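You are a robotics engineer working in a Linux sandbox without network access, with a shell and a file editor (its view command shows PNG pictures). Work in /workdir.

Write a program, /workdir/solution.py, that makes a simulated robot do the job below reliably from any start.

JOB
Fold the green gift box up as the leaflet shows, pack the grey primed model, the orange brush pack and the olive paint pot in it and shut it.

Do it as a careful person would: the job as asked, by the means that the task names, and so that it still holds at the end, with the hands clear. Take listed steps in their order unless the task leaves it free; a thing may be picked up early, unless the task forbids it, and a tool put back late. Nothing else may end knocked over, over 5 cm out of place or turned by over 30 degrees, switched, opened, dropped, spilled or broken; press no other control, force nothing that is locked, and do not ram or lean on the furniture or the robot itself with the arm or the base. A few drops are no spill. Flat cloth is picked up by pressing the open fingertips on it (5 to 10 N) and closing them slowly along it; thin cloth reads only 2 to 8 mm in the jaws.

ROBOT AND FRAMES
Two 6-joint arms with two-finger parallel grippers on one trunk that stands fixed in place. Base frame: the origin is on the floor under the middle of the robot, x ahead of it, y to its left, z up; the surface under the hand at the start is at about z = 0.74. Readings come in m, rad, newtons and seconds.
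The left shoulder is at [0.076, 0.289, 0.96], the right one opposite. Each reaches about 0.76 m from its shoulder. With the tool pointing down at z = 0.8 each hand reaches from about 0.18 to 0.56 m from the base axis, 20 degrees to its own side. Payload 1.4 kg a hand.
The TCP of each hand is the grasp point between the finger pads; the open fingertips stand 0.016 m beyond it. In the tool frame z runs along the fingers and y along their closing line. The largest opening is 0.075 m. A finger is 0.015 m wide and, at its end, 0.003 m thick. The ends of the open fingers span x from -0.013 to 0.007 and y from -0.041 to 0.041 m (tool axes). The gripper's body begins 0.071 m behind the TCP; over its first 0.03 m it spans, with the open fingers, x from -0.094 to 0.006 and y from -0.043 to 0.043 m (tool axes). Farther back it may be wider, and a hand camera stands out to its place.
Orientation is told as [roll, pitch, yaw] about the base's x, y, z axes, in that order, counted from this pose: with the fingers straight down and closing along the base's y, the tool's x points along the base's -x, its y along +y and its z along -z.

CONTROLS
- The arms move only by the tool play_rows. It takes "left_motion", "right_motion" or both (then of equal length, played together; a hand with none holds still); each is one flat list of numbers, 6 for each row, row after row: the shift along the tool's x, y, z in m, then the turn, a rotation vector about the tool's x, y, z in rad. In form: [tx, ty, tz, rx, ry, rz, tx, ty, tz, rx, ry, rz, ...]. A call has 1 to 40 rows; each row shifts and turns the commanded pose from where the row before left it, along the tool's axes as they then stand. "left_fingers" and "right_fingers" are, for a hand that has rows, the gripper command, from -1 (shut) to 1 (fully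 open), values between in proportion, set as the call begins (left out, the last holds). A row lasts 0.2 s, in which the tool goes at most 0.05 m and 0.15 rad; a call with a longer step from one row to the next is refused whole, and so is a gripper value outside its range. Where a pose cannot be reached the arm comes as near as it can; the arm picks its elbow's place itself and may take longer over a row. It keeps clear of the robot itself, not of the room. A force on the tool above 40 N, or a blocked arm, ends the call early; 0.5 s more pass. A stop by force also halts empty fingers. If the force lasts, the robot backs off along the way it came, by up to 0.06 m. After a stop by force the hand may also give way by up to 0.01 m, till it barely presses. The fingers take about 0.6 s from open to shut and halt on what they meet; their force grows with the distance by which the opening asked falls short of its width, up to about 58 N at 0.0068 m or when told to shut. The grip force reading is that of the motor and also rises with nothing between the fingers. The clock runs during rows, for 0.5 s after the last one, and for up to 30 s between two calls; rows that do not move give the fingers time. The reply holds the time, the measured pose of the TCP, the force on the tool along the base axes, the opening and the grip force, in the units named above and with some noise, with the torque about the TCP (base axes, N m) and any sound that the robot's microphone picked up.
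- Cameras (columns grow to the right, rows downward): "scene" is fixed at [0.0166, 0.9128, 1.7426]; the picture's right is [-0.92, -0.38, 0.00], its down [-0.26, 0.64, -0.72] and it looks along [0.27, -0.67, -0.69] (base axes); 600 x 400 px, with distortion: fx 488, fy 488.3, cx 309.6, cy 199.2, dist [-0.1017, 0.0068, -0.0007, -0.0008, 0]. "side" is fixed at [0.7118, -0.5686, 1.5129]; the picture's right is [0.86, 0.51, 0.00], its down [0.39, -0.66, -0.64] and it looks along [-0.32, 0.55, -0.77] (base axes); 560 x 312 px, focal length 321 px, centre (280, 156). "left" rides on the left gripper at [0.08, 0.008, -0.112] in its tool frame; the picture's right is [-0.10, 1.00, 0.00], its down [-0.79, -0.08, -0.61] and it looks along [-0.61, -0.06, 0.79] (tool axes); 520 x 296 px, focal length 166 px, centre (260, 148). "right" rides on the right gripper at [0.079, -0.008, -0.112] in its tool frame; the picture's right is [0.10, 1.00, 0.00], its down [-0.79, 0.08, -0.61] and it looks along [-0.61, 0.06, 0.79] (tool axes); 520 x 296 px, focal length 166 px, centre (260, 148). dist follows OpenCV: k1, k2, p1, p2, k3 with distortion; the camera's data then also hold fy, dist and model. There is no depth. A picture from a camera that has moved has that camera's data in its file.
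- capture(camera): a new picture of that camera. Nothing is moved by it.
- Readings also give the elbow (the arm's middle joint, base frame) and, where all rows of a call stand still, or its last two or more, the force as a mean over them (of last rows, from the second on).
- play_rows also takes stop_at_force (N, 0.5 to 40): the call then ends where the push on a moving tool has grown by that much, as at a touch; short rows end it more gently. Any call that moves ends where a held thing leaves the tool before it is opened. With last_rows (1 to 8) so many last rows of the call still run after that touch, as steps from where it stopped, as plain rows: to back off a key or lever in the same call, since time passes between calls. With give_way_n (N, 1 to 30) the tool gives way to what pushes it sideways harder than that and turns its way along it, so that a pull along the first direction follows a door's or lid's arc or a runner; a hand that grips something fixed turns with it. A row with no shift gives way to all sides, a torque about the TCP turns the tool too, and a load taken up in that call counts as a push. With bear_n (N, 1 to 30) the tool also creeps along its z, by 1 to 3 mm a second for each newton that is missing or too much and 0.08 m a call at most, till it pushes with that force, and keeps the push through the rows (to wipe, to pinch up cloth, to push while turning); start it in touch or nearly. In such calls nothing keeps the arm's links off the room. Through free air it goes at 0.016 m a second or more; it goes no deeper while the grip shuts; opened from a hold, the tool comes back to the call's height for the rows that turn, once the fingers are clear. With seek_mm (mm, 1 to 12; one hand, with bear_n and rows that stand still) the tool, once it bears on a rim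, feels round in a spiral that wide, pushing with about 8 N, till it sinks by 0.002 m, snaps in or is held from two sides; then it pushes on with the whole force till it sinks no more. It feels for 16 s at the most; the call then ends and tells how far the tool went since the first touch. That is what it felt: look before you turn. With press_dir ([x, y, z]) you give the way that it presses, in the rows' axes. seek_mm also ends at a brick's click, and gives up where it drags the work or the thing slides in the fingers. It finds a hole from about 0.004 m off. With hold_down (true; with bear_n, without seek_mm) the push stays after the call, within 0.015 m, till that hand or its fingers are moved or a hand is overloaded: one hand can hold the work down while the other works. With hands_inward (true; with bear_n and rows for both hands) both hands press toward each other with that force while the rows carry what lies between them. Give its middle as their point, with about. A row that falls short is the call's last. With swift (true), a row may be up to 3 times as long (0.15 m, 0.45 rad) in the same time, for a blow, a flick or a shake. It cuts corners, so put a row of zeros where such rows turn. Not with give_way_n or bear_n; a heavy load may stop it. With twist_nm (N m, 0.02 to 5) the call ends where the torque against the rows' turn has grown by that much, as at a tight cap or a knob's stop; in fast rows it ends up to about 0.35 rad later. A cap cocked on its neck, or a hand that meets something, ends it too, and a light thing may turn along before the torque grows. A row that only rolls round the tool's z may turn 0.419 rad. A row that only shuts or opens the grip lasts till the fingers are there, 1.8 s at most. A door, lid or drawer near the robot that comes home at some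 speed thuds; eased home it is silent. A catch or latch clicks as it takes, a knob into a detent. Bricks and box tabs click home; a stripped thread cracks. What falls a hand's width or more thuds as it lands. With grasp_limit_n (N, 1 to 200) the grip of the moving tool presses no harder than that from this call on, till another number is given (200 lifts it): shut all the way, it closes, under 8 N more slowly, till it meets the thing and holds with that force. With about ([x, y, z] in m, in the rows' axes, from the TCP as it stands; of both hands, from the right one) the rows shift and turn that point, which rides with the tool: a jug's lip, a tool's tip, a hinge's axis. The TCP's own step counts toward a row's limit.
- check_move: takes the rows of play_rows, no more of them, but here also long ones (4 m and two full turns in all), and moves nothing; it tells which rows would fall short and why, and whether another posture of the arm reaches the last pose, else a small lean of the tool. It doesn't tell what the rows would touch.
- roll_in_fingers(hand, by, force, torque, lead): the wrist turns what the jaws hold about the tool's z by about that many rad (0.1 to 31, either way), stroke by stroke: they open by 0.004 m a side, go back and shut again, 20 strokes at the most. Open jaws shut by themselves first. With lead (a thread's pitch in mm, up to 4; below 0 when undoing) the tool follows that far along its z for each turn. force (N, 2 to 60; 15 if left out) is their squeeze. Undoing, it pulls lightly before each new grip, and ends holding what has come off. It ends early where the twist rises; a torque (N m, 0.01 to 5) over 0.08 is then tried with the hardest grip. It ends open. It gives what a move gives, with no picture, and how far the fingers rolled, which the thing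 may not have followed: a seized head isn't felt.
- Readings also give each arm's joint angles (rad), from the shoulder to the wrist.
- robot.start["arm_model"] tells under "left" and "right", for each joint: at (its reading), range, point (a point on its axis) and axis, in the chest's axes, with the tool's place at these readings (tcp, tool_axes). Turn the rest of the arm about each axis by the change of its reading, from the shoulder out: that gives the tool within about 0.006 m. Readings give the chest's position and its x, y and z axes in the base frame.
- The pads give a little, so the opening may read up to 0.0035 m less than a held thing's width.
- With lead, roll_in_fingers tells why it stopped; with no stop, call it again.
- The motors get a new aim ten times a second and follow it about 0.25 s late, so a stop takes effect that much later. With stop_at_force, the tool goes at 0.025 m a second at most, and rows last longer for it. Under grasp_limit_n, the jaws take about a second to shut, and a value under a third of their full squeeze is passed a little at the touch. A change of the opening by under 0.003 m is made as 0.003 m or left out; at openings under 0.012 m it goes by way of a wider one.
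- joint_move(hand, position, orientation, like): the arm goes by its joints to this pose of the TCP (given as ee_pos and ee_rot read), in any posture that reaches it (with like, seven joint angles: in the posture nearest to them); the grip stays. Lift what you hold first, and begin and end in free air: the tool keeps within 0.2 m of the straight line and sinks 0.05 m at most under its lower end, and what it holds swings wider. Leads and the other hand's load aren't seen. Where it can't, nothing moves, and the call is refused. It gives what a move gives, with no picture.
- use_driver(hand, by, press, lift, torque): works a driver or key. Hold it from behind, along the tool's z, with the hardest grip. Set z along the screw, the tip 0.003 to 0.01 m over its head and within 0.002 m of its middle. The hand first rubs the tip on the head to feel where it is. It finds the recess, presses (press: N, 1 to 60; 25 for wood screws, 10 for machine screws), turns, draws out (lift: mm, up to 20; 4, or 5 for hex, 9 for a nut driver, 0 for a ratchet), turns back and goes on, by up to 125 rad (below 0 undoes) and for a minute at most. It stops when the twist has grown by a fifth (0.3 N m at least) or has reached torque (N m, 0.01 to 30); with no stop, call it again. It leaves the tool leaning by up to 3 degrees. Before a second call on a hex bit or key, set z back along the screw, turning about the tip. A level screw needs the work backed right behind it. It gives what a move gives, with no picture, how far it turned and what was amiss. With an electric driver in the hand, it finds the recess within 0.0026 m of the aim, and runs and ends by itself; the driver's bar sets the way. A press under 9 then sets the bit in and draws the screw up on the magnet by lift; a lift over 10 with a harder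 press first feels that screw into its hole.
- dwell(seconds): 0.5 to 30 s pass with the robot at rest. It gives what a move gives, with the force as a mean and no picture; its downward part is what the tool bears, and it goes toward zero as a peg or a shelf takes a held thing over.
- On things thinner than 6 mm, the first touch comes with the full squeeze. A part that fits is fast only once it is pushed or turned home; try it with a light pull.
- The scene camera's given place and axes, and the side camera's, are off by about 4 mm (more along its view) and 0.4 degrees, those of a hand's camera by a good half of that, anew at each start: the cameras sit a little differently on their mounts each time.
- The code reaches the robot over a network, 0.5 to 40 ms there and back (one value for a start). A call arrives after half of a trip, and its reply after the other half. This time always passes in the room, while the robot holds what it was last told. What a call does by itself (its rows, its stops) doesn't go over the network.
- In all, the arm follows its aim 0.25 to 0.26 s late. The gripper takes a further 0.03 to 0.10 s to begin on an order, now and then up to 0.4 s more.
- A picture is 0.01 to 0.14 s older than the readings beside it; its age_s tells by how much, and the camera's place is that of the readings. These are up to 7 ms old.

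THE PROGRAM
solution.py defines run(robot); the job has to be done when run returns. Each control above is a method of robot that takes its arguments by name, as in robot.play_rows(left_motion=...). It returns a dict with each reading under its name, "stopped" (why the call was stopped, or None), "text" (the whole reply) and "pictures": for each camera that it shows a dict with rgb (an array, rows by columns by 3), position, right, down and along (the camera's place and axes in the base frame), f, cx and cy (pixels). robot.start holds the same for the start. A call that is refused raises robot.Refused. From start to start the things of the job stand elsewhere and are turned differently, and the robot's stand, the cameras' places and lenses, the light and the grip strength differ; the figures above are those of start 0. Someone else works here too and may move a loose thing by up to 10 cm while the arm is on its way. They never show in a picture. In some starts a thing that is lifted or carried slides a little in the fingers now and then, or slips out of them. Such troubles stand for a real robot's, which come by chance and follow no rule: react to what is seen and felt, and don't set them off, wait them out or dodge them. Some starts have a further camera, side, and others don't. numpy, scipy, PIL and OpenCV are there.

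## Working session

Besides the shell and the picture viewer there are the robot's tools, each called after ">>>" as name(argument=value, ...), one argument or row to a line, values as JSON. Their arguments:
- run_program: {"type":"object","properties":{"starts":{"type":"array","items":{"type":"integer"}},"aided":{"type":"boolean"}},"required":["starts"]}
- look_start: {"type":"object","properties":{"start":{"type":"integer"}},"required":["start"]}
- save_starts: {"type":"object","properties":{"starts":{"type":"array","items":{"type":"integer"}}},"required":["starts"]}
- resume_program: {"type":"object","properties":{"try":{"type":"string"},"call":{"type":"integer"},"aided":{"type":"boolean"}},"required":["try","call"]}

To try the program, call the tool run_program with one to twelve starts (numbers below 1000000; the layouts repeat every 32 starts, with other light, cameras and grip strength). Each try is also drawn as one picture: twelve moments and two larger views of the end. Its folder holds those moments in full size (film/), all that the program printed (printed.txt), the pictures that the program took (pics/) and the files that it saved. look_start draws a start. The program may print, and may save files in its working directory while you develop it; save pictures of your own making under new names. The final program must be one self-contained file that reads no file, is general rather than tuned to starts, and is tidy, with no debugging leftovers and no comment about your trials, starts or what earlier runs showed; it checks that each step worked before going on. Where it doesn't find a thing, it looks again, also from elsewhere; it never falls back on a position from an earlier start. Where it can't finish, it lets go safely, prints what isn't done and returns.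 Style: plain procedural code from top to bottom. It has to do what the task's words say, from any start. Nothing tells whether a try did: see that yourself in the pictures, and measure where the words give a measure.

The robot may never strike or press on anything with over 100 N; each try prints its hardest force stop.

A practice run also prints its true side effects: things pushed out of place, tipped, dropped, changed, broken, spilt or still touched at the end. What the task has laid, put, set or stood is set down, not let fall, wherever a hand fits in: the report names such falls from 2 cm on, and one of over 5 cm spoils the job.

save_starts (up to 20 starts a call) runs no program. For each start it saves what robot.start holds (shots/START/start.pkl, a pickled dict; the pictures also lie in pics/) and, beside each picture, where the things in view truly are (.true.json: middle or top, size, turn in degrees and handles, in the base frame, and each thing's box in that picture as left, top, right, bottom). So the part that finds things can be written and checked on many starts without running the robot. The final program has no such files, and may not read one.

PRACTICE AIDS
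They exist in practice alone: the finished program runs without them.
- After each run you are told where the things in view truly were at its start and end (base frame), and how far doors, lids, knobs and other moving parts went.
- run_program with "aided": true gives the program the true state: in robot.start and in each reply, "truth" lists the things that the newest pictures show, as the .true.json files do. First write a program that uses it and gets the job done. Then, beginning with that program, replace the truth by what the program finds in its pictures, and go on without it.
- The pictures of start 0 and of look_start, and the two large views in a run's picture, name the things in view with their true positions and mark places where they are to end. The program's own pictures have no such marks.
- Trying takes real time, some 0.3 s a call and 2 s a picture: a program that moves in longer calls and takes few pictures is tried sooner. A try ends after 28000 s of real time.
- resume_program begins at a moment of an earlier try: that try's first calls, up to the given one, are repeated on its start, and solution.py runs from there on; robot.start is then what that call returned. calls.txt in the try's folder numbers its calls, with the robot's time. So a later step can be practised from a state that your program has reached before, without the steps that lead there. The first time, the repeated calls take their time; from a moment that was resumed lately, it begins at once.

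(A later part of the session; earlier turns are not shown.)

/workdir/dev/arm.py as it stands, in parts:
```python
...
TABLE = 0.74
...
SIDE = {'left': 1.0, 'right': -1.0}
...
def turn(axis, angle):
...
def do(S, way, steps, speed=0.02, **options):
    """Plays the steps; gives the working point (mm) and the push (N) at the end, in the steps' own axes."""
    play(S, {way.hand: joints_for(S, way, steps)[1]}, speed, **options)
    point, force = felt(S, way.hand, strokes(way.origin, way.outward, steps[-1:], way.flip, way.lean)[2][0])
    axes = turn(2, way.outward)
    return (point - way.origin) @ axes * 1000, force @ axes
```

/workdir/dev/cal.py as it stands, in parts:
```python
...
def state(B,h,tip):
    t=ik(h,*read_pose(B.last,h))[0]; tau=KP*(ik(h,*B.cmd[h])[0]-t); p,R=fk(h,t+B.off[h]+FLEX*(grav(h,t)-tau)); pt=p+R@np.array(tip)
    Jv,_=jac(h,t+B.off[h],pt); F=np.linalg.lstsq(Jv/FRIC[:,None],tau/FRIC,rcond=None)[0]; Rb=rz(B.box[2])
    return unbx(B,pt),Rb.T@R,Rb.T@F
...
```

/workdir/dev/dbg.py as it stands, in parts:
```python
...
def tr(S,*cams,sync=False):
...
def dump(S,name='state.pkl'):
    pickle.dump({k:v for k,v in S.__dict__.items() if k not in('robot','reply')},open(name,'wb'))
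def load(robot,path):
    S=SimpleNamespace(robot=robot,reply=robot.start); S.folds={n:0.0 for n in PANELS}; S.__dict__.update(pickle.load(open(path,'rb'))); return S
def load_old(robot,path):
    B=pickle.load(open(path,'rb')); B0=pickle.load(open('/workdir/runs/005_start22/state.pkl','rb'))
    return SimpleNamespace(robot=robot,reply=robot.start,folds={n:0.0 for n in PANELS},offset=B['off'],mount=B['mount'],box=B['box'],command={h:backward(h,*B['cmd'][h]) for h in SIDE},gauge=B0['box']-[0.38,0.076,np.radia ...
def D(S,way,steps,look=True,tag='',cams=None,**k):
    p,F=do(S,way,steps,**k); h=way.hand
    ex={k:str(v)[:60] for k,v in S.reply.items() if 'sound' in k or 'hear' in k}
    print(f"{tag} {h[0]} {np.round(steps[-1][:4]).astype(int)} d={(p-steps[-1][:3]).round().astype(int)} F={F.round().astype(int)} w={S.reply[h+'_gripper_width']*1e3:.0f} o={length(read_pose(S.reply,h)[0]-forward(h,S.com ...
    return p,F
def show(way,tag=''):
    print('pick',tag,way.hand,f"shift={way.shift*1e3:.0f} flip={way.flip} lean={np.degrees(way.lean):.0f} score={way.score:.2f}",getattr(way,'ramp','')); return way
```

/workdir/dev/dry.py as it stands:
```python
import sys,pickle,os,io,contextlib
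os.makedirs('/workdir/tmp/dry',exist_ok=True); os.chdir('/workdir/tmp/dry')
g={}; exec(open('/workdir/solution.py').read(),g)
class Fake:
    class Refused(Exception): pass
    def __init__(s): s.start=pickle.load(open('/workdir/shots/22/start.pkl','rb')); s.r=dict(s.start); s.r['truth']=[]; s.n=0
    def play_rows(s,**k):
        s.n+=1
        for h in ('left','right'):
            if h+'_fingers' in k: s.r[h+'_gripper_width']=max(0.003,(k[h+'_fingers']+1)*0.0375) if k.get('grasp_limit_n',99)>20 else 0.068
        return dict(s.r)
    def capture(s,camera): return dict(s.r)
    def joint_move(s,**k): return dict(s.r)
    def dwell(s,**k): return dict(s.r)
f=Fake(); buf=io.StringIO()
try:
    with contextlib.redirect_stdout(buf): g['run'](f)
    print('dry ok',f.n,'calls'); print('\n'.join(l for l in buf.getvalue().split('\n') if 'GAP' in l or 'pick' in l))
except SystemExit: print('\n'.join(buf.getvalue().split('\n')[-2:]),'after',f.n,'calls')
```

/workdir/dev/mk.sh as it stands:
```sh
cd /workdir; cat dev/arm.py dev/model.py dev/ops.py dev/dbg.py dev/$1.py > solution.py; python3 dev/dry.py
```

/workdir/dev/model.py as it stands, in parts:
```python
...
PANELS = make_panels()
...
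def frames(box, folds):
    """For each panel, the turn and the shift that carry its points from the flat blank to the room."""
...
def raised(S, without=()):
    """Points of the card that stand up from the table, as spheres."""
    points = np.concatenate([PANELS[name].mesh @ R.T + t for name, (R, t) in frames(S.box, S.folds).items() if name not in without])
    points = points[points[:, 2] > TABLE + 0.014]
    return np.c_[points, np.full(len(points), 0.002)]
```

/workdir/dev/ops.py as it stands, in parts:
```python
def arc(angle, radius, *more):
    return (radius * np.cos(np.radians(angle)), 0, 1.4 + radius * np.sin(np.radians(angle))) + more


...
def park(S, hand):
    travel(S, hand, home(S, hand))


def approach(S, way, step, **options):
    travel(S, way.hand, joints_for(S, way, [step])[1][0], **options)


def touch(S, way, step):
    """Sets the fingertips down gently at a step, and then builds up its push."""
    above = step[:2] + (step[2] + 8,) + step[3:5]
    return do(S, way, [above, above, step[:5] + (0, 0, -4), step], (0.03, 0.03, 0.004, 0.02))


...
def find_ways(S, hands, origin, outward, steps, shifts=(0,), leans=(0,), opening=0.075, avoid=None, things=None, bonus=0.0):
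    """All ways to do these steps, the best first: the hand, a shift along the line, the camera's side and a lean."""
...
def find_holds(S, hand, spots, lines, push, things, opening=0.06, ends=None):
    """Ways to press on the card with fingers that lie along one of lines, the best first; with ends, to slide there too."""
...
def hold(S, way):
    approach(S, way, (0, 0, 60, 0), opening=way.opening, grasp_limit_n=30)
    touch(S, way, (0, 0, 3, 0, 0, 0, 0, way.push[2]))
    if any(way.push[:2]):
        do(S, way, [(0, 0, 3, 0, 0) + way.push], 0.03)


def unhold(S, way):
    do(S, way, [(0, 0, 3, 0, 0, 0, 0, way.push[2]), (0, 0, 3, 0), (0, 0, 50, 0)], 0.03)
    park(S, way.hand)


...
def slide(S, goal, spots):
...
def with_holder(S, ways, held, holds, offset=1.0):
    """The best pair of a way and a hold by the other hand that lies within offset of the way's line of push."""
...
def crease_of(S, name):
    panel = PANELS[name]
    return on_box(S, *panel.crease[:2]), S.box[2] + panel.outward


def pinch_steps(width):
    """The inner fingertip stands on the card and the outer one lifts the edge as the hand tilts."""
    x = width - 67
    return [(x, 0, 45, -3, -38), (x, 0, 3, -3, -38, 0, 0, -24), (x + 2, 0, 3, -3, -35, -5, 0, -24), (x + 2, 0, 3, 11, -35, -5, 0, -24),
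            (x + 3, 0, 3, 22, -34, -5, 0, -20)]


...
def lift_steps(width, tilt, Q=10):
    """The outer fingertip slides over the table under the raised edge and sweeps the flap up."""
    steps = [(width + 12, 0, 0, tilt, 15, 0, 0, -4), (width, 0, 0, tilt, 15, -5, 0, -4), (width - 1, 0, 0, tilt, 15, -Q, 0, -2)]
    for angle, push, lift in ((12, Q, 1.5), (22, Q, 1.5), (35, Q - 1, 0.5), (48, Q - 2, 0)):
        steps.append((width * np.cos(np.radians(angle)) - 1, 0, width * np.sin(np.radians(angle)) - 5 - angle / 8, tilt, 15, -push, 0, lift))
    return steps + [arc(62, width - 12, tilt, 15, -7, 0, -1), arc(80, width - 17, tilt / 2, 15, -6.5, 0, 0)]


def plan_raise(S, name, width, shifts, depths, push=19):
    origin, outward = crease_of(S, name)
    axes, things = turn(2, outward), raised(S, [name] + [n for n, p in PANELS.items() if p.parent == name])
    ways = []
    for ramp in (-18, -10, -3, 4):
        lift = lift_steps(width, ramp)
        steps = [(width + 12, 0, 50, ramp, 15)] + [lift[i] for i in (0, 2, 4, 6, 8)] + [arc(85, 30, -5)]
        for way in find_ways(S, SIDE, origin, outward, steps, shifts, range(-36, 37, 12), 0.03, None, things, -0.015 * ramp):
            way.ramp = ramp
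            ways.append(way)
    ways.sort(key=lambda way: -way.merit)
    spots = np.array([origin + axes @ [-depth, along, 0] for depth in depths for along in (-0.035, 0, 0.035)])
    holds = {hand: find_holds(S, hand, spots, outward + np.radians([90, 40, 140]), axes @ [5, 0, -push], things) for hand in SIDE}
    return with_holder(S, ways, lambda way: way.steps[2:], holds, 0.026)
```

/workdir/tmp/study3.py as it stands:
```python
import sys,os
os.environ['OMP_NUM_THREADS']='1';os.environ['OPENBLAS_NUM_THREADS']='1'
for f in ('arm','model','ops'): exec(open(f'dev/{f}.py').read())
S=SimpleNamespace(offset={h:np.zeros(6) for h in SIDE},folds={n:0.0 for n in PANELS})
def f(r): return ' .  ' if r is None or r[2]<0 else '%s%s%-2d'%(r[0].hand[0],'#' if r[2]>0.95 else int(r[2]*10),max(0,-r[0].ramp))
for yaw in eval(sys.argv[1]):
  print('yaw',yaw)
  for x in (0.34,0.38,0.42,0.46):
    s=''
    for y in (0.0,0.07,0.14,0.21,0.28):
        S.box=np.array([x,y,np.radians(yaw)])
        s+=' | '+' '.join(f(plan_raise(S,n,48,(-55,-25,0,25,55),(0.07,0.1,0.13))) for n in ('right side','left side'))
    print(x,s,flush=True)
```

View /workdir/runs/047_start22/film.png

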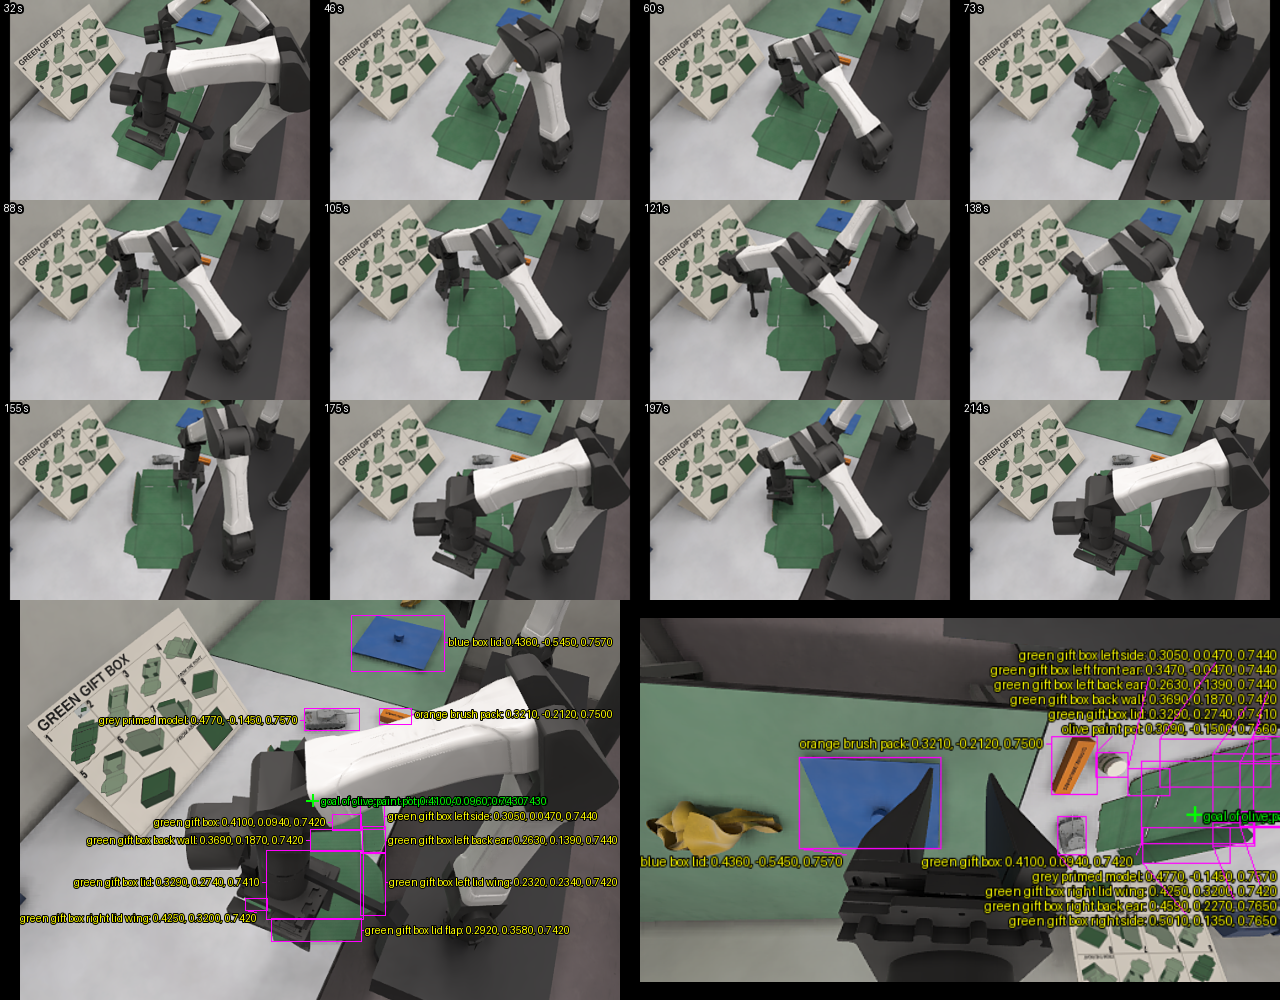

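```bash
cd /workdir; python3 - <<'E'
s=open('dev/ops.py').read()
s=s.replace("for ramp in (-18, -10, -3, 4):","for ramp in (-24, -16, -9):").replace("range(-36, 37, 12), 0.03, None, things, -0.015 * ramp)","range(-36, 37, 12), 0.05, None, things, -0.015 * ramp)")
s=s.replace("tilt, 15,","tilt, 25,").replace("tilt / 2, 15,","tilt / 2, 25,").replace("ramp, 15)","ramp, 25)")
open('dev/ops.py','w').write(s)
s=open('tmp/study3.py').read()
s=s.replace("(0.34,0.38,0.42,0.46)","(0.36,0.40,0.44,0.48)").replace("(0.0,0.07,0.14,0.21,0.28)","(-0.07,0.0,0.07,0.14,0.21)")
open('tmp/study3.py','w').write(s)
E
(python3 tmp/study3.py "(-30,0,20)" > tmp/a.txt &  python3 tmp/study3.py "(35,50,70)" > tmp/b.txt; wait); cat tmp/a.txt tmp/b.txt
```

```text
yaw -30
0.36  | r224 l79  | r224 l79  | r124 l49  | r124 l124 | r024  .  
0.4  | r224 l69  | r324 l516 | r124 l224 |  .    .   | r016  .  
0.44  | r016 l616 | r024 l49  |  .    .   |  .    .   |  .    .  
0.48  |  .   l09  |  .    .   |  .    .   |  .    .   |  .    .  
yaw 0
0.36  | r49   .   | l79   .   | l49   .   | l69   .   | l39   .  
0.4  | r39   .   | l69   .   | l39   .   | l19   .   | l19   .  
0.44  |  .    .   |  .    .   |  .    .   |  .    .   |  .    .  
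0.48  |  .    .   |  .    .   |  .    .   |  .    .   |  .    .  
yaw 20
0.36  | r69  r316 | l124 r316 | l124 r224 | l416  .   | l224  .  
0.4  |  .    .   | l024 r416 | l124 r316 | l124 r024 | l016  .  
0.44  |  .    .   |  .    .   |  .   r416 |  .   r224 |  .    .  
0.48  |  .    .   |  .   r09  |  .   r29  |  .   r316 |  .   r324
yaw 35
0.36  | l224 r716 | l324 r79  | l524 r89  | l424 r69  | l324 r49 
0.4  | l224 r416 | l424 r89  | l324 r89  | l224 r69  |  .   r59 
0.44  | l024 r216 | l116 r616 | l324 r616 | l024 r616 |  .   r716
0.48  |  .    .   |  .   r09  |  .   r49  |  .   r69  |  .   r424
yaw 50
0.36  | l524 r916 | l624 r616 | l624 r89  | l624 r89  | l324 r99 
0.4  | l524 r#9  | l424 r89  | l624 r89  | l524 r99  | l224 r716
0.44  | l424 r49  | l324 r89  | l424 r99  | l324 r716 | l124 r424
0.48  | l124  .   | l224 r416 | l324 r716 | l124 r124 |  .    .  
yaw 70
0.36  | l724 r#16 | l#24 r#9  | l#24 r724 | l824 r924 | l424 r824
0.4  | l724 r#9  | l924 r#9  | l824 r#9  | l724 r624 | l524 r324
0.44  | l624 r99  | l724 r89  | l724 r89  | l524 r524 |  .   r024
0.48  | l524 r99  | l624 r324 | l524 r124 | l124 r124 |  .    .  
```

```bash
cd /workdir; cat > tmp/study4.py <<'E'
import sys,os
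os.environ['OMP_NUM_THREADS']='1';os.environ['OPENBLAS_NUM_THREADS']='1'
for f in ('arm','model','ops'): exec(open(f'dev/{f}.py').read())
S=SimpleNamespace(offset={h:np.zeros(6) for h in SIDE},folds={n:0.0 for n in PANELS})
def best(name,rho):
    steps=[(62,0,40,-rho,15),(62,0,0,-rho,15,0,0,-4),(42,0,0,-rho,4,0,0,-4),arc(90-rho,36,-rho,0,0,0,-3),arc(90,36,0,0,0,0,-3),arc(112,36,22,0,0,0,-4)]
    w=find_ways(S,SIDE,*crease_of(S,name),steps,(-50,-25,0,25,50),range(-36,37,12),0.03)
    w=max(w,key=lambda w:w.score); return w
def f(name):
    p=find_ways(S,SIDE,*crease_of(S,name),pinch_steps(48),(-50,-25,0,25,50),(-24,-12,0,12,24),0.075); p=max(x.score for x in p)
    for rho in (55,50,45,40,35,30,25):
        w=best(name,rho)
        if w.score>0.4: return '%s%d%s'%(w.hand[0],rho,' ' if p>0.3 else '!')
    return ' .  '
for yaw in eval(sys.argv[1]):
  print('yaw',yaw)
  for x in (0.36,0.40,0.44,0.48,0.52):
    s=''
    for y in (-0.07,0.0,0.07,0.14,0.21,0.28):
        S.box=np.array([x,y,np.radians(yaw)])
        s+=' | '+' '.join(f(n) for n in ('right side','left side'))
    print('%.2f'%x,s,flush=True)
E
(python3 tmp/study4.py "(-30,0,20)" > tmp/a.txt &  python3 tmp/study4.py "(35,50,70)" > tmp/b.txt; wait); cat tmp/a.txt tmp/b.txt
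```

```text
yaw -30
0.36  | r45   .   | r50   .   | r55   .   | r55!  .   | r45!  .   | l25   .  
0.40  | r40  l40  | r40  l40  | r40! l35  | r35! l30  | r25! l30  |  .   l30 
0.44  | r30! r50  | r30! r45  | r25! l45  |  .   l40  |  .   l45  |  .   l50 
0.48  |  .   r55  |  .   r55  |  .   r50  |  .   l50  |  .   l50  |  .   l50 
0.52  |  .   r55  |  .   r55  |  .   r55  |  .   l50  |  .   l55  |  .   l55 
yaw 0
0.36  |  .    .   |  .    .   |  .    .   |  .    .   |  .    .   |  .    .  
0.40  |  .    .   |  .    .   |  .    .   |  .    .   |  .    .   |  .    .  
0.44  |  .   r30  |  .   l30  |  .   l30  |  .   l30  |  .   l30  |  .   l30 
0.48  |  .   r40  |  .   r40  |  .   l40  |  .   l40  |  .   l40  |  .   l40 
0.52  |  .   r45  |  .   l45! |  .   l45  |  .   l45  |  .   l45  |  .   l50 
yaw 20
0.36  | l35!  .   | l40   .   | l35   .   | l30   .   | l25   .   |  .    .  
0.40  | l25! r25  | l25! l25  | l25  r25  | l25  l25  |  .   l25  |  .   l25 
0.44  |  .   r40  |  .   r40  |  .   l40  |  .   l40  |  .   l40  |  .   l40 
0.48  |  .   r50  |  .   l50  |  .   l50  |  .   l50  |  .   l50  |  .   l50 
0.52  |  .   l50  |  .   l50  |  .   l55  |  .   l55  |  .   l50  |  .   l50 
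yaw 35
0.36  | l55   .   | l55  r25  | l50  r25  | l45  r25  | l35   .   | l30   .  
0.40  | l55! r30  | l50  r45  | l45  r40  | l40  l35  | l30  l35  | l25  l35 
0.44  | l40! r45  | l40! l50  | l35  l50  | l30  l50  | l25  l50  |  .   l50 
0.48  |  .   l55  | l25! l55  | l25! l55  |  .   l55  |  .   l55  |  .   l55 
0.52  |  .   l55  |  .   l55  |  .   l55  |  .   l55  |  .   l55  |  .   l55 
yaw 50
0.36  | l55  r30  | l55  r30  | l55  r35  | l55  l30  | l50  l30  | l40  l30 
0.40  | l55  r50  | l55  r50  | l55  l50  | l55  l50  | l45  l55  | l35  l55 
0.44  | l55! r50  | l55  l55  | l55  l55  | l50  l55  | l40  l55  | l30  l55 
0.48  | l55! r55  | l55! l55  | l50  l55  | l40  l55  | l30  l55  | l25! l55 
0.52  | l45! l55  | l40! l55! | l35! l55  | l30! l55  |  .   l55  |  .   l55 
yaw 70
0.36  | l55  r50  | l55  r55  | l55  r55  | l55  l50  | l55  l55  | l50  l55 
0.40  | l55  r55  | l55  r55  | l55  r55  | l55  l55  | l55  l55  | l55  l55 
0.44  | l55  r55  | l55  r55  | l55  l55  | l55  l55  | l55  l55  | l50  l55 
0.48  | l55! r55  | l55  r55  | l55  l55  | l55  l55  | l55  l55  | l50  l55 
0.52  | l55! r55  | l55  r55! | l55  l55! | l55  l55  | l55  l55  | l40  l55 
```

```bash
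cd /workdir; cat > dev/e20.py <<'E'
def run(robot):
    S=load(robot,'/workdir/runs/047_start22/l.pkl'); print(tr(S,'side',sync=True))
    goal=np.array([0.43,0.08,np.radians(47)])
    for k in range(2):
        slide(S,goal+(goal-S.box)*0.25,[(x,y) for x in (-0.05,0.03) for y in (-0.15,-0.1,-0.04,0.04,0.1,0.17)]); tr(S,'side',sync=True); print('box',S.box[:2],np.degrees(S.box[2]))
        if abs(S.box[2]-goal[2])<0.07: break
    for h in SIDE: park(S,h)
    print(tr(S,'side',sync=True)); dump(S,'f.pkl'); print('time',S.reply['time'])
E
sh dev/mk.sh e20; python3 - <<'E'
import json,glob
for s in (22,):
    names=set()
    for f in glob.glob(f'/workdir/shots/{s}/pics/*.true.json'):
        d=json.load(open(f)); d=d if isinstance(d,list) else d.get('things',d)
        for t in d: names.add(t['name'])
    print([n for n in names if 'gift' not in n])
E
```

```text
dry ok 12 calls
pick  left shift=0 flip=1 lean=0 score=1.00 
pick  right shift=0 flip=-1 lean=18 score=1.00 
pick  left shift=0 flip=1 lean=0 score=1.00 
pick  right shift=0 flip=1 lean=18 score=1.00 
['orange brush pack', 'olive paint pot', 'grey primed model']
```

>>> resume_program(
  try="047_start22",
  call=128,
  aided=true,
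)

```text
start 22: the program ran to its end; ended at 243 s after 10 calls; force stops 0; side effects: none; picture: runs/048_start22/film.png
truly, at the start (base frame, m): green gift box middle [0.38, 0.076, 0.741], turned 2.0 degrees; grey primed model middle [0.477, -0.145, 0.757], turned -62.0 degrees; green gift box inside top [0.38, 0.078, 0.743], turned 2.0 degrees; orange brush pack middle [0.321, -0.212, 0.75], turned 0.0 degrees; olive paint pot middle [0.309, -0.15, 0.756], turned -64.0 degrees; green gift box left side middle [0.264, 0.073, 0.741], turned to 0.0 degrees (shut 90.0, open 0.0); green gift box left back ear middle [0.261, 0.173, 0.741], turned to 0.0 degrees (shut 90.0, open 0.0); green gift box back wall middle [0.377, 0.177, 0.741], turned to -0.0 degrees (shut 90.0, open 0.0); green gift box inner wall middle [0.384, -0.081, 0.741], turned to -0.0 degrees (shut 90.0, open 0.0); green gift box wall top middle [0.383, -0.053, 0.741], turned to -0.0 degrees (shut 90.0, open 0.0); green gift box left front ear middle [0.267, -0.03, 0.741], turned to -0.0 degrees (shut 90.0, open 0.0); green gift box front wall middle [0.383, -0.025, 0.741], turned to -0.0 degrees (shut 90.0, open 0.0); green gift box left lid wing middle [0.268, 0.273, 0.741], turned to 0.0 degrees (shut 90.0, open 0.0); green gift box lid middle [0.374, 0.273, 0.741], turned to 0.0 degrees (shut 90.0, open 0.0); green gift box right side middle [0.496, 0.079, 0.741], turned to 0.0 degrees (shut 90.0, open 0.0); green gift box right back ear middle [0.493, 0.18, 0.741], turned to 0.0 degrees (shut 90.0, open 0.0)
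truly, at the end (base frame, m): green gift box middle [0.427, 0.09, 0.742], turned 47.0 degrees; grey primed model middle [0.477, -0.145, 0.757], turned -62.0 degrees; green gift box inside top [0.426, 0.091, 0.743], turned 47.0 degrees; orange brush pack middle [0.321, -0.212, 0.75], turned 0.0 degrees; olive paint pot middle [0.309, -0.15, 0.756], turned -64.0 degrees; green gift box lid flap middle [0.215, 0.286, 0.742], turned to 0.0 degrees (shut 90.0, open 0.0); green gift box right lid wing middle [0.352, 0.304, 0.742], turned to 0.1 degrees (shut 90.0, open 0.0); green gift box lid middle [0.282, 0.224, 0.741], turned to 0.0 degrees (shut 90.0, open 0.0); blue box lid middle [0.436, -0.545, 0.757], turned -90.0 degrees; green gift box right back ear middle [0.421, 0.231, 0.765], turned to 0.0 degrees (shut 90.0, open 0.0); green gift box left lid wing middle [0.208, 0.148, 0.742], turned to 0.0 degrees (shut 90.0, open 0.0); green gift box back wall middle [0.353, 0.159, 0.742], turned to -0.0 degrees (shut 90.0, open 0.0); green gift box right side middle [0.495, 0.163, 0.765], turned to 71.5 degrees (shut 90.0, open 0.0); green gift box left back ear middle [0.275, 0.073, 0.744], turned to 0.2 degrees (shut 90.0, open 0.0); green gift box left front ear middle [0.424, -0.065, 0.744], turned to 0.1 degrees (shut 90.0, open 0.0)
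truly, parts that move: green gift box left side turns from 90 (shut) to 0 (open) degrees: 0 at the start, 0 to 16.8 on the way, 6.4 at the end; green gift box left back ear turns from 90 (shut) to 0 (open) degrees: 0 at the start, 0 to 0.2 on the way, 0.2 at the end; green gift box back wall turns from 90 (shut) to 0 (open) degrees: -0 at the start, -0 to -0 on the way, -0 at the end; green gift box inner wall turns from 90 (shut) to 0 (open) degrees: -0 at the start, -0 to 0.1 on the way, 0 at the end; green gift box wall top turns from 90 (shut) to 0 (open) degrees: -0 at the start, -0 to 0.1 on the way, 0.1 at the end; green gift box left front ear turns from 90 (shut) to 0 (open) degrees: -0 at the start, -0 to 0.1 on the way, 0.1 at the end; green gift box front wall turns from 90 (shut) to 0 (open) degrees: -0 at the start, -0 to 0.2 on the way, -0 at the end; green gift box left lid wing turns from 90 (shut) to 0 (open) degrees: 0 at the start, 0 to 0 on the way, 0 at the end

pick  left shift=0 flip=1 lean=0 score=1.00 
pick  right shift=0 flip=-1 lean=18 score=1.00 
box [0.429 0.078] 44.19949403359713

time 242.7
```

```bash
cd /workdir; tail -1 runs/048_start22/calls.txt; cat > dev/e21.py <<'E'
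def scoop_steps(width,rho,o=22):
    return [(width+14,0,40,-rho,o/2+3),(width+14,0,0,-rho,o/2+3,0,0,-4),(width-12,0,0,-rho,o/2+3,-2,0,-4),(width-12,0,0,-rho,5,0,0,-4),arc(90-rho,width-10,-rho,0,0,0,-3),arc(90,width-10,0,0,0,0,-3),arc(115,width-10,25,0,0,0,-4)]
def run(robot):
    S=load(robot,'/workdir/runs/048_start22/f.pkl'); print(tr(S,'side',sync=True)); name='left side'; rho=50
    st=scoop_steps(48,rho)
    w=show(find_ways(S,SIDE,*crease_of(S,name),st,(-50,-25,0,25,50),range(-36,37,12),0.03,None,raised(S,[name]))[0])
    approach(S,w,st[0],opening=0.022,grasp_limit_n=200); touch(S,w,st[1]); D(S,w,st[1:2])
    D(S,w,st[2:3],speed=0.008)
    D(S,w,st[3:4],opening=0,still=3)
    D(S,w,st[4:5],speed=0.01,still=2); D(S,w,[arc(65,38,-25,0,0,0,-3),st[5]]); D(S,w,st[6:],still=10)
    do(S,w,[arc(a,38,a-90,0,0,0,-2) for a in (100,85,72)]); D(S,w,[arc(72,38,-18)],opening=0.04,still=2); D(S,w,[(15,0,80,-10)])
    park(S,w.hand); print(tr(S,'side',sync=True)); dump(S,'f.pkl')
E
sh dev/mk.sh e21
```

```text
138 242.7 s capture
dry ok 12 calls
pick  left shift=25 flip=-1 lean=24 score=0.46 
```

>>> resume_program(
  try="048_start22",
  call=138,
  aided=true,
)

```text
start 22: the program crashed; ended at 257 s after 12 calls; force stops 0; side effects: none; picture: runs/049_start22/film.png
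truly, at the start (base frame, m): green gift box middle [0.38, 0.076, 0.741], turned 2.0 degrees; grey primed model middle [0.477, -0.145, 0.757], turned -62.0 degrees; green gift box inside top [0.38, 0.078, 0.743], turned 2.0 degrees; orange brush pack middle [0.321, -0.212, 0.75], turned 0.0 degrees; olive paint pot middle [0.309, -0.15, 0.756], turned -64.0 degrees; green gift box left side middle [0.264, 0.073, 0.741], turned to 0.0 degrees (shut 90.0, open 0.0); green gift box left back ear middle [0.261, 0.173, 0.741], turned to 0.0 degrees (shut 90.0, open 0.0); green gift box back wall middle [0.377, 0.177, 0.741], turned to -0.0 degrees (shut 90.0, open 0.0); green gift box inner wall middle [0.384, -0.081, 0.741], turned to -0.0 degrees (shut 90.0, open 0.0); green gift box wall top middle [0.383, -0.053, 0.741], turned to -0.0 degrees (shut 90.0, open 0.0); green gift box left front ear middle [0.267, -0.03, 0.741], turned to -0.0 degrees (shut 90.0, open 0.0); green gift box front wall middle [0.383, -0.025, 0.741], turned to -0.0 degrees (shut 90.0, open 0.0); green gift box left lid wing middle [0.268, 0.273, 0.741], turned to 0.0 degrees (shut 90.0, open 0.0); green gift box lid middle [0.374, 0.273, 0.741], turned to 0.0 degrees (shut 90.0, open 0.0); green gift box right side middle [0.496, 0.079, 0.741], turned to 0.0 degrees (shut 90.0, open 0.0); green gift box right back ear middle [0.493, 0.18, 0.741], turned to 0.0 degrees (shut 90.0, open 0.0)
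truly, at the end (base frame, m): green gift box middle [0.44, 0.129, 0.742], turned 52.0 degrees; grey primed model middle [0.477, -0.145, 0.757], turned -62.0 degrees; green gift box inside top [0.439, 0.13, 0.743], turned 52.0 degrees; orange brush pack middle [0.321, -0.212, 0.75], turned 0.0 degrees; olive paint pot middle [0.309, -0.15, 0.756], turned -64.0 degrees; green gift box left side middle [0.369, 0.038, 0.745], turned to 7.7 degrees (shut 90.0, open 0.0); green gift box left front ear middle [0.45, -0.025, 0.745], turned to 0.1 degrees (shut 90.0, open 0.0); green gift box left back ear middle [0.29, 0.1, 0.745], turned to 0.2 degrees (shut 90.0, open 0.0); green gift box front wall middle [0.52, 0.066, 0.742], turned to 0.1 degrees (shut 90.0, open 0.0); green gift box wall top middle [0.542, 0.049, 0.742], turned to 0.1 degrees (shut 90.0, open 0.0); green gift box back wall middle [0.361, 0.191, 0.742], turned to -0.0 degrees (shut 90.0, open 0.0); green gift box inner wall middle [0.564, 0.032, 0.742], turned to 0.1 degrees (shut 90.0, open 0.0); green gift box left lid wing middle [0.217, 0.169, 0.742], turned to 0.0 degrees (shut 90.0, open 0.0); green gift box right side middle [0.502, 0.207, 0.765], turned to 71.4 degrees (shut 90.0, open 0.0); green gift box right front ear middle [0.582, 0.144, 0.765], turned to -0.0 degrees (shut 90.0, open 0.0); green gift box lid middle [0.285, 0.251, 0.741], turned to 0.0 degrees (shut 90.0, open 0.0)
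truly, parts that move: green gift box left side turns from 90 (shut) to 0 (open) degrees: 0 at the start, 0 to 20.6 on the way, 7.7 at the end; green gift box left back ear turns from 90 (shut) to 0 (open) degrees: 0 at the start, 0 to 0.2 on the way, 0.2 at the end; green gift box back wall turns from 90 (shut) to 0 (open) degrees: -0 at the start, -0 to -0 on the way, -0 at the end; green gift box inner wall turns from 90 (shut) to 0 (open) degrees: -0 at the start, -0 to 0.1 on the way, 0.1 at the end; green gift box wall top turns from 90 (shut) to 0 (open) degrees: -0 at the start, -0 to 0.1 on the way, 0.1 at the end; green gift box left front ear turns from 90 (shut) to 0 (open) degrees: -0 at the start, -0 to 0.1 on the way, 0.1 at the end; green gift box front wall turns from 90 (shut) to 0 (open) degrees: -0 at the start, -0 to 0.1 on the way, 0.1 at the end; green gift box left lid wing turns from 90 (shut) to 0 (open) degrees: 0 at the start, 0 to 0 on the way, 0 at the end

pick  left shift=25 flip=-1 lean=24 score=0.46 
 l [62 0 0 -50] d=[0 -2 3] F=[-1 1 -5] w=22 o=20  
 l [36 0 0 -50] d=[15 1 3] F=[-6 2 -7] w=22 o=28  
 l [36 0 0 -50] d=[4 -1 5] F=[-2 1 -6] w=3 o=23   LS=8 box=[ 2  6  2 -1]
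 l [29 0 26 -50] d=[1 -4 -7] F=[0 -1 -2] w=2 o=6   LS=21 box=[ 3 11  2 -1]
STOP stopped in row 6 (left hand): the held thing left the tool; the commanded pose is now the measured one {}
Traceback (most recent call last):
  File "solution.py", line 525, in run
    D(S,w,st[4:5],speed=0.01,still=2); D(S,w,[arc(65,38,-25,0,0,0,-3),st[5]]); D(S,w,st[6:],still=10)
                                       ~^^^^^^^^^^^^^^^^^^^^^^^^^^^^^^^^^^^^^
  File "solution.py", line 510, in D
    p,F=do(S,way,steps,**k); h=way.hand
        ~~^^^^^^^^^^^^^^^^^
  File "solution.py", line 251, in do
    play(S, {way.hand: joints_for(S, way, steps)[1]}, speed, **options)
    ~~~~^^^^^^^^^^^^^^^^^^^^^^^^^^^^^^^^^^^^^^^^^^^^^^^^^^^^^^^^^^^^^^^
  File "solution.py", line 196, in play
    raise GiveUp('the arm stopped short')
<run_path>.GiveUp: the arm stopped short
```

```bash
cd /workdir; cat > dev/e22.py <<'E'
def polar(angle, radius, tilt, finger, push, lift, across=0.0):
    c, s = np.cos(np.radians(angle)), np.sin(np.radians(angle))
    return (radius * c - across * s, 0, 1.4 + radius * s + across * c, tilt, finger, -push * c - lift * s, 0, -push * s + lift * c)
def tipped(S, origin, outward, angles, without):
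    pts=np.concatenate([PANELS[n].mesh @ R.T + t for n,(R,t) in frames(S.box,S.folds).items() if n not in without])[::2]
    A=turn(2,outward); out=np.concatenate([(pts-origin)@(A@turn(1,-np.radians(a))@A.T).T+origin for a in angles])
    out=out[out[:,2]>TABLE+0.014]
    return np.c_[out,np.full(len(out),0.004)]
def run(robot):
    S=load_old(robot,'/workdir/runs/005_start22/state.pkl'); print(tr(S,'side',sync=True))
    for h in SIDE: park(S,h)
    goal=np.array([0.41,0.08,np.radians(35)])
    slide(S,goal+(goal-S.box)*0.25,[(x,y) for x in (-0.05,0.05) for y in (-0.15,-0.1,-0.04,0.04,0.1,0.17)]); S.box=goal; tr(S,'side',sync=True); print('box',S.box[:2],np.degrees(S.box[2]))
    for h in SIDE: park(S,h)
    tr(S,'side',sync=True); dump(S,'f.pkl'); print('time',S.reply['time'])
    o,u=crease_of(S,'left side'); u+=np.pi; A=turn(2,u); L=231; Q=7; P=1.4
    things=tipped(S,o,u,(20,40,58),[n for n in PANELS if n.startswith('left') and 'wing' not in n])
    st=[(L+12,0,40,-5,8),(L+12,0,0,-5,8,0,0,-3),(L,0,0,-5,8,-Q,0,-2)]+[polar(a,L,a/3,8,Q,P*min(1,a/12),-1.4) for a in (1,6,12,20,30,40,48,56)]
    ways=find_ways(S,SIDE,o,u,st,(-40,-20,0,20,40),range(-24,25,12),0.016)
    spots=np.array([o+A@[-0.013,y,0] for y in (-0.03,0,0.03)])
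    holds={h:find_holds(S,h,spots,[u],A@[3.5,0,-17],things,0.0) for h in SIDE}
    w,H,sc=with_holder(S,ways,lambda way:way.steps[2:],holds,0.021); show(w); show(H); print('pick',sc)
    hold(S,H); approach(S,w,st[0],opening=0.016,grasp_limit_n=200); touch(S,w,st[1]); D(S,w,st[2:3],speed=0.012)
    for q in (st[3:5],st[5:7],st[7:9],st[9:]): D(S,w,q,speed=0.012,cams=('side',))
    D(S,w,st[-1:],still=8,cams=('side',))
    D(S,w,[polar(a,L,a/3,8,q,0.3,-1.4) for a,q in ((45,Q),(35,5),(26,4))],speed=0.015,cams=('side',))
    D(S,w,[polar(24,L+25,0,8,0,0)],cams=('side',)); dump(S,'g.pkl'); S.H=H; S.w=w; dump(S,'g.pkl')
E
sh dev/mk.sh e22
```

```text
dry ok 23 calls
pick  left shift=0 flip=1 lean=0 score=1.00 
pick  right shift=0 flip=-1 lean=0 score=0.93 
pick  left shift=20 flip=1 lean=-12 score=1.00 
pick  right shift=0 flip=-1 lean=0 score=0.79 
pick 0.742973022578296
```

>>> resume_program(
  try="005_start22",
  call=24,
  aided=true,
)

```text
start 22: the program ran to its end; ended at 99 s after 34 calls; force stops 0; side effects: gift left side is still touched; picture: runs/050_start22/film.png
truly, at the start (base frame, m): green gift box middle [0.38, 0.076, 0.741], turned 2.0 degrees; grey primed model middle [0.477, -0.145, 0.757], turned -62.0 degrees; green gift box inside top [0.38, 0.078, 0.743], turned 2.0 degrees; orange brush pack middle [0.321, -0.212, 0.75], turned 0.0 degrees; olive paint pot middle [0.309, -0.15, 0.756], turned -64.0 degrees; green gift box left side middle [0.264, 0.073, 0.741], turned to 0.0 degrees (shut 90.0, open 0.0); green gift box left back ear middle [0.261, 0.173, 0.741], turned to 0.0 degrees (shut 90.0, open 0.0); green gift box back wall middle [0.377, 0.177, 0.741], turned to -0.0 degrees (shut 90.0, open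 0.0); green gift box inner wall middle [0.384, -0.081, 0.741], turned to -0.0 degrees (shut 90.0, open 0.0); green gift box wall top middle [0.383, -0.053, 0.741], turned to -0.0 degrees (shut 90.0, open 0.0); green gift box left front ear middle [0.267, -0.03, 0.741], turned to -0.0 degrees (shut 90.0, open 0.0); green gift box front wall middle [0.383, -0.025, 0.741], turned to -0.0 degrees (shut 90.0, open 0.0); green gift box left lid wing middle [0.268, 0.273, 0.741], turned to 0.0 degrees (shut 90.0, open 0.0); green gift box lid middle [0.374, 0.273, 0.741], turned to 0.0 degrees (shut 90.0, open 0.0); green gift box right side middle [0.496, 0.079, 0.741], turned to 0.0 degrees (shut 90.0, open 0.0); green gift box right back ear middle [0.493, 0.18, 0.741], turned to 0.0 degrees (shut 90.0, open 0.0)
truly, at the end (base frame, m): green gift box middle [0.398, 0.089, 0.741], turned 32.0 degrees; grey primed model middle [0.477, -0.145, 0.757], turned -62.0 degrees; green gift box inside top [0.397, 0.091, 0.743], turned 32.0 degrees; orange brush pack middle [0.321, -0.212, 0.75], turned 0.0 degrees; olive paint pot middle [0.309, -0.15, 0.756], turned -64.0 degrees; green gift box left side middle [0.3, 0.027, 0.741], turned to -0.0 degrees (shut 90.0, open 0.0); green gift box left back ear middle [0.246, 0.112, 0.742], turned to 0.5 degrees (shut 90.0, open 0.0); green gift box right side middle [0.496, 0.151, 0.742], turned to 0.4 degrees (shut 90.0, open 0.0); green gift box left front ear middle [0.355, -0.06, 0.742], turned to 0.0 degrees (shut 90.0, open 0.0); green gift box back wall middle [0.343, 0.175, 0.741], turned to 0.0 degrees (shut 90.0, open 0.0); green gift box right back ear middle [0.442, 0.236, 0.742], turned to 0.1 degrees (shut 90.0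, open 0.0); green gift box front wall middle [0.452, 0.004, 0.742], turned to 0.2 degrees (shut 90.0, open 0.0); green gift box right front ear middle [0.55, 0.065, 0.742], turned to 0.1 degrees (shut 90.0, open 0.0); green gift box left lid wing middle [0.201, 0.202, 0.742], turned to 0.0 degrees (shut 90.0, open 0.0); green gift box wall top middle [0.467, -0.02, 0.742], turned to -0.1 degrees (shut 90.0, open 0.0); green gift box lid middle [0.292, 0.256, 0.742], turned to 0.0 degrees (shut 90.0, open 0.0)
truly, parts that move: green gift box left side turns from 90 (shut) to 0 (open) degrees: 0 at the start, 0 to 4.6 on the way, -0 at the end; green gift box left back ear turns from 90 (shut) to 0 (open) degrees: 0 at the start, 0 to 0.5 on the way, 0.5 at the end; green gift box back wall turns from 90 (shut) to 0 (open) degrees: -0 at the start, -0 to 0.7 on the way, 0 at the end; green gift box inner wall turns from 90 (shut) to 0 (open) degrees: -0 at the start, -0 to 0.1 on the way, 0 at the end; green gift box wall top turns from 90 (shut) to 0 (open) degrees: -0 at the start, -0.1 to -0 on the way, -0.1 at the end; green gift box left front ear turns from 90 (shut) to 0 (open) degrees: -0 at the start, -0 to -0 on the way, 0 at the end; green gift box front wall turns from 90 (shut) to 0 (open) degrees: -0 at the start, -0 to 0.6 on the way, 0.2 at the end; green gift box left lid wing turns from 90 (shut) to 0 (open) degrees: 0 at the start, 0 to 0 on the way, 0 at the end

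pick  left shift=0 flip=1 lean=0 score=1.00 
pick  right shift=0 flip=-1 lean=0 score=0.93 
box [0.399 0.077] 30.199494033597123
time 70.5
pick  left shift=20 flip=1 lean=-12 score=1.00 
pick  right shift=0 flip=-1 lean=0 score=0.98 
pick 0.7223755022067423
 l [231 0 0 -5] d=[2 2 0] F=[-7 0 -2] w=16 o=56  
 l [230 0 24 2] d=[1 2 -2] F=[-7 0 1] w=16 o=51   LS=5 RS=4 box=[0 0 0 7]
 l [218 0 79 7] d=[-55 13 -19] F=[-1 0 2] w=16 o=5   LS=-0 RS=0 box=[ 0  0 -1 -1]
 l [178 0 149 13] d=[-46 14 -23] F=[0 0 1] w=16 o=1  
 l [130 0 192 19] d=[-39 12 -27] F=[0 0 1] w=16 o=2  
 l [130 0 192 19] d=[-39 12 -28] F=[0 0 1] w=16 o=2  
 l [208 0 101 9] d=[-30 8 -12] F=[0 0 -1] w=16 o=1  
 l [234 0 106 0] d=[0 0 1] F=[0 0 0] w=16 o=1
```

```bash
cd /workdir; grep -n " 70.5 s" runs/050_start22/calls.txt; python3 - <<'E'
s=open('dev/e22.py').read()
a=s.index("    S=load_old"); b=s.index("    o,u=crease_of")
s=s[:a]+"    S=load(robot,'/workdir/runs/050_start22/f.pkl')\n"+s[b:]
s=s.replace(",-5,8",",-10,22").replace("a/3,8","a/2-10,22").replace("0.016","0.044").replace("L+25,0,8","L+25,0,22")
open('dev/e22.py','w').write(s)
E
sh dev/mk.sh e22
```

```text
36:36 70.5 s play_rows
37:37 70.5 s capture
dry ok 13 calls
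pick  left shift=40 flip=1 lean=0 score=0.99 
pick  right shift=0 flip=-1 lean=-18 score=0.34 
pick 0.3370374204318535
```

>>> resume_program(
  try="050_start22",
  call=37,
  aided=true,
)

```text
start 22: the program ran to its end; ended at 98 s after 21 calls; force stops 0; side effects: gift left side is still touched; picture: runs/051_start22/film.png
truly, at the start (base frame, m): green gift box middle [0.38, 0.076, 0.741], turned 2.0 degrees; grey primed model middle [0.477, -0.145, 0.757], turned -62.0 degrees; green gift box inside top [0.38, 0.078, 0.743], turned 2.0 degrees; orange brush pack middle [0.321, -0.212, 0.75], turned 0.0 degrees; olive paint pot middle [0.309, -0.15, 0.756], turned -64.0 degrees; green gift box left side middle [0.264, 0.073, 0.741], turned to 0.0 degrees (shut 90.0, open 0.0); green gift box left back ear middle [0.261, 0.173, 0.741], turned to 0.0 degrees (shut 90.0, open 0.0); green gift box back wall middle [0.377, 0.177, 0.741], turned to -0.0 degrees (shut 90.0, open 0.0); green gift box inner wall middle [0.384, -0.081, 0.741], turned to -0.0 degrees (shut 90.0, open 0.0); green gift box wall top middle [0.383, -0.053, 0.741], turned to -0.0 degrees (shut 90.0, open 0.0); green gift box left front ear middle [0.267, -0.03, 0.741], turned to -0.0 degrees (shut 90.0, open 0.0); green gift box front wall middle [0.383, -0.025, 0.741], turned to -0.0 degrees (shut 90.0, open 0.0); green gift box left lid wing middle [0.268, 0.273, 0.741], turned to 0.0 degrees (shut 90.0, open 0.0); green gift box lid middle [0.374, 0.273, 0.741], turned to 0.0 degrees (shut 90.0, open 0.0); green gift box right side middle [0.496, 0.079, 0.741], turned to 0.0 degrees (shut 90.0, open 0.0); green gift box right back ear middle [0.493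, 0.18, 0.741], turned to 0.0 degrees (shut 90.0, open 0.0)
truly, at the end (base frame, m): green gift box middle [0.396, 0.088, 0.759], turned 33.0 degrees; grey primed model middle [0.477, -0.145, 0.757], turned -62.0 degrees; green gift box inside top [0.394, 0.089, 0.76], turned 33.0 degrees; orange brush pack middle [0.321, -0.212, 0.75], turned 0.0 degrees; olive paint pot middle [0.309, -0.15, 0.756], turned -64.0 degrees; green gift box left side middle [0.299, 0.026, 0.742], turned to 10.9 degrees (shut 90.0, open 0.0); green gift box left back ear middle [0.245, 0.111, 0.742], turned to 0.7 degrees (shut 90.0, open 0.0); green gift box right side middle [0.492, 0.149, 0.781], turned to 1.3 degrees (shut 90.0, open 0.0); green gift box right back ear middle [0.437, 0.234, 0.781], turned to 0.0 degrees (shut 90.0, open 0.0); green gift box back wall middle [0.341, 0.173, 0.759], turned to 1.4 degrees (shut 90.0, open 0.0); green gift box left front ear middle [0.354, -0.06, 0.742], turned to 0.0 degrees (shut 90.0, open 0.0); green gift box right front ear middle [0.547, 0.063, 0.781], turned to 0.0 degrees (shut 90.0, open 0.0); green gift box front wall middle [0.45, 0.002, 0.759], turned to 1.3 degrees (shut 90.0, open 0.0); green gift box left lid wing middle [0.2, 0.201, 0.742], turned to 2.1 degrees (shut 90.0, open 0.0); green gift box right lid wing middle [0.375, 0.312, 0.781], turned to 0.1 degrees (shut 90.0, open 0.0); green gift box wall top middle [0.465, -0.021, 0.76], turned to -0.1 degrees (shut 90.0, open 0.0)
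truly, parts that move: green gift box left side turns from 90 (shut) to 0 (open) degrees: 0 at the start, 0 to 54 on the way, 10.9 at the end; green gift box left back ear turns from 90 (shut) to 0 (open) degrees: 0 at the start, 0 to 0.7 on the way, 0.7 at the end; green gift box back wall turns from 90 (shut) to 0 (open) degrees: -0 at the start, -0 to 9.9 on the way, 1.4 at the end; green gift box inner wall turns from 90 (shut) to 0 (open) degrees: -0 at the start, -0 to 0.1 on the way, 0.1 at the end; green gift box wall top turns from 90 (shut) to 0 (open) degrees: -0 at the start, -0.1 to -0 on the way, -0.1 at the end; green gift box left front ear turns from 90 (shut) to 0 (open) degrees: -0 at the start, -0 to -0 on the way, 0 at the end; green gift box front wall turns from 90 (shut) to 0 (open) degrees: -0 at the start, -0 to 1.3 on the way, 1.3 at the end; green gift box left lid wing turns from 90 (shut) to 0 (open) degrees: 0 at the start, 0 to 4.3 on the way, 2.1 at the end
pick  left shift=40 flip=1 lean=0 score=0.99 
pick  right shift=0 flip=-1 lean=-18 score=0.34 
pick 0.3370374204318535
 l [231 0 0 -10] d=[2 -2 0] F=[-7 1 -2] w=45 o=50  
 l [230 0 24 -7] d=[2 -2 -2] F=[-7 1 1] w=45 o=48   LS=5 box=[-1  0  0  8]
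 l [218 0 79 0] d=[2 -1 -3] F=[-8 0 0] w=45 o=47   LS=18 RS=5 BW=3 box=[-4 -3 -1 29]
 l [178 0 149 10] d=[2 -1 -1] F=[-6 0 -3] w=45 o=42   LS=39 BW=7 box=[-17 -12  -1  57]
 l [130 0 192 18] d=[2 0 -1] F=[-6 0 -5] w=45 o=37   LS=54 RS=6 BW=10 LW=4 box=[-32 -22  -1  74]
 l [130 0 192 18] d=[2 0 -1] F=[-6 0 -5] w=45 o=37  
 l [208 0 101 3] d=[0 -1 1] F=[-4 0 -2] w=45 o=25   LS=26 RS=3 BW=4 LW=3 box=[-8 -5 -1 39]
 l [234 0 106 0] d=[1 0 1] F=[0 0 -1] w=45 o=1   LS=11 BW=1 box=[-1 -1  0 17]
```

```bash
cd /workdir; tail -1 runs/051_start22/calls.txt; cat > dev/e23.py <<'E'
def fold_on(S,w,rho,r,top=125):
    D(S,w,[arc(a,r,a-90,0,0,0,-3) for a in np.arange(90-rho,91,15)],speed=0.012)
    D(S,w,[arc(a,r,a-90,0,0,0,-5) for a in (105,115,top)],still=10)
    do(S,w,[arc(a,r,a-90,0,0,0,-2) for a in (110,95,82,72)]); D(S,w,[arc(72,r,-18)],opening=0.04,still=2); D(S,w,[(25,0,80,-15)])
def run(robot):
    S=load(robot,'/workdir/runs/051_start22/g.pkl'); H=S.H; rho=35
    o,u=crease_of(S,'right side'); c,s=np.cos(np.radians(rho)),np.sin(np.radians(rho))
    x,z=-183+215*np.cos(0.2)-12*s,1.4+215*np.sin(0.2)-12*c
    st=[(x+45*s,0,z+45*c,-rho),(x,0,z,-rho),arc(55,20,-35,0,0,0,-3),arc(90,20,0),arc(125,20,35,0,0,0,-5)]
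    w=show(find_ways(S,['left'],o,u,st,(-40,-20,0,20,40),range(-24,25,12),0.05)[0])
    do(S,w,st[:1],opening=0.055); D(S,w,st[1:2]); D(S,w,st[1:2],opening=0,still=3,cams=('left','side'))
    unhold(S,H); print(tr(S,'side'))
    fold_on(S,w,rho,20); park(S,'left'); print(tr(S,'side','left',sync=True)); dump(S,'f.pkl'); print('time',S.reply['time'])
    name='left side'; rho=40; o=36; h=48*np.sin(np.radians(S.folds[name]))
    st=[(62,0,40,-rho,o/2+3),(62,0,0,-rho,o/2+3,0,0,-3),(30,0,0,-rho,o/2+3,-4,0,-3),(28,0,0,-rho,5,-2,0,-3),arc(90-rho,34,-rho,0,0,0,-3),arc(90,34,0,0,0,0,-3),arc(125,34,35,0,0,0,-4)]
    w=show(find_ways(S,SIDE,*crease_of(S,name),st,(-50,-25,0,25,50),range(-12,13,12),0.036,None,raised(S,[name,'left front ear','left back ear']))[0])
    approach(S,w,st[0],opening=o/1000); touch(S,w,st[1]); D(S,w,st[2:3],speed=0.008)
    D(S,w,st[3:4],opening=0,still=3)
    fold_on(S,w,rho,34); park(S,w.hand); print(tr(S,'side',sync=True)); dump(S,'g.pkl')
E
sh dev/mk.sh e23
```

```text
58 98.0 s capture
dry ok 21 calls
pick  left shift=-40 flip=1 lean=-24 score=-1.10 
pick  left shift=50 flip=-1 lean=12 score=0.35 
```

```bash
cd /workdir; cat > tmp/t.py <<'E'
import os
for f in ('arm','model','ops','dbg'): exec(open(f'dev/{f}.py').read())
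class R: start=None
S=load(R,'/workdir/runs/051_start22/g.pkl'); print(S.box,S.offset)
o,u=crease_of(S,'right side')
for rho in (40,35,30,25,20,15):
    c,s=np.cos(np.radians(rho)),np.sin(np.radians(rho))
    x,z=-183+215*np.cos(0.2)-12*s,1.4+215*np.sin(0.2)-12*c
    for st in ([(x+45*s,0,z+45*c,-rho),(x,0,z,-rho)],[(x+25*s,0,z+25*c,-rho),(x,0,z,-rho)],[(x,0,z,-rho)]):
        w=max(find_ways(S,['left'],o,u,st,(-60,-40,-20,0,20,40,60),range(-48,49,12),0.05),key=lambda w:w.score); print(rho,round(w.score,2),w.shift,w.flip,round(np.degrees(w.lean)),end=' | ')
    print()
E
python3 tmp/t.py
```

```text
[0.399 0.077 0.527] {'left': array([-0.041, -0.014,  0.008, -0.066,  0.019, -0.005]), 'right': array([-0.04 , -0.004,  0.007,  0.031, -0.001,  0.019])}
40 0.17 0.06 1 -48 | 40 1.0 0.06 1 -36 | 40 1.0 0.0 1 -36 | 
35 1.0 0.02 1 -36 | 35 1.0 0.0 1 -36 | 35 1.0 0.0 1 -36 | 
30 1.0 0.0 1 -36 | 30 1.0 0.0 1 -36 | 30 1.0 0.02 1 -24 | 
25 1.0 0.04 1 -24 | 25 1.0 0.02 1 -24 | 25 1.0 0.0 1 -24 | 
20 1.0 0.0 1 -24 | 20 1.0 0.0 1 -24 | 20 1.0 0.02 1 -12 | 
15 1.0 0.04 1 -12 | 15 1.0 0.02 1 -12 | 15 1.0 0.0 1 -12 | 
```

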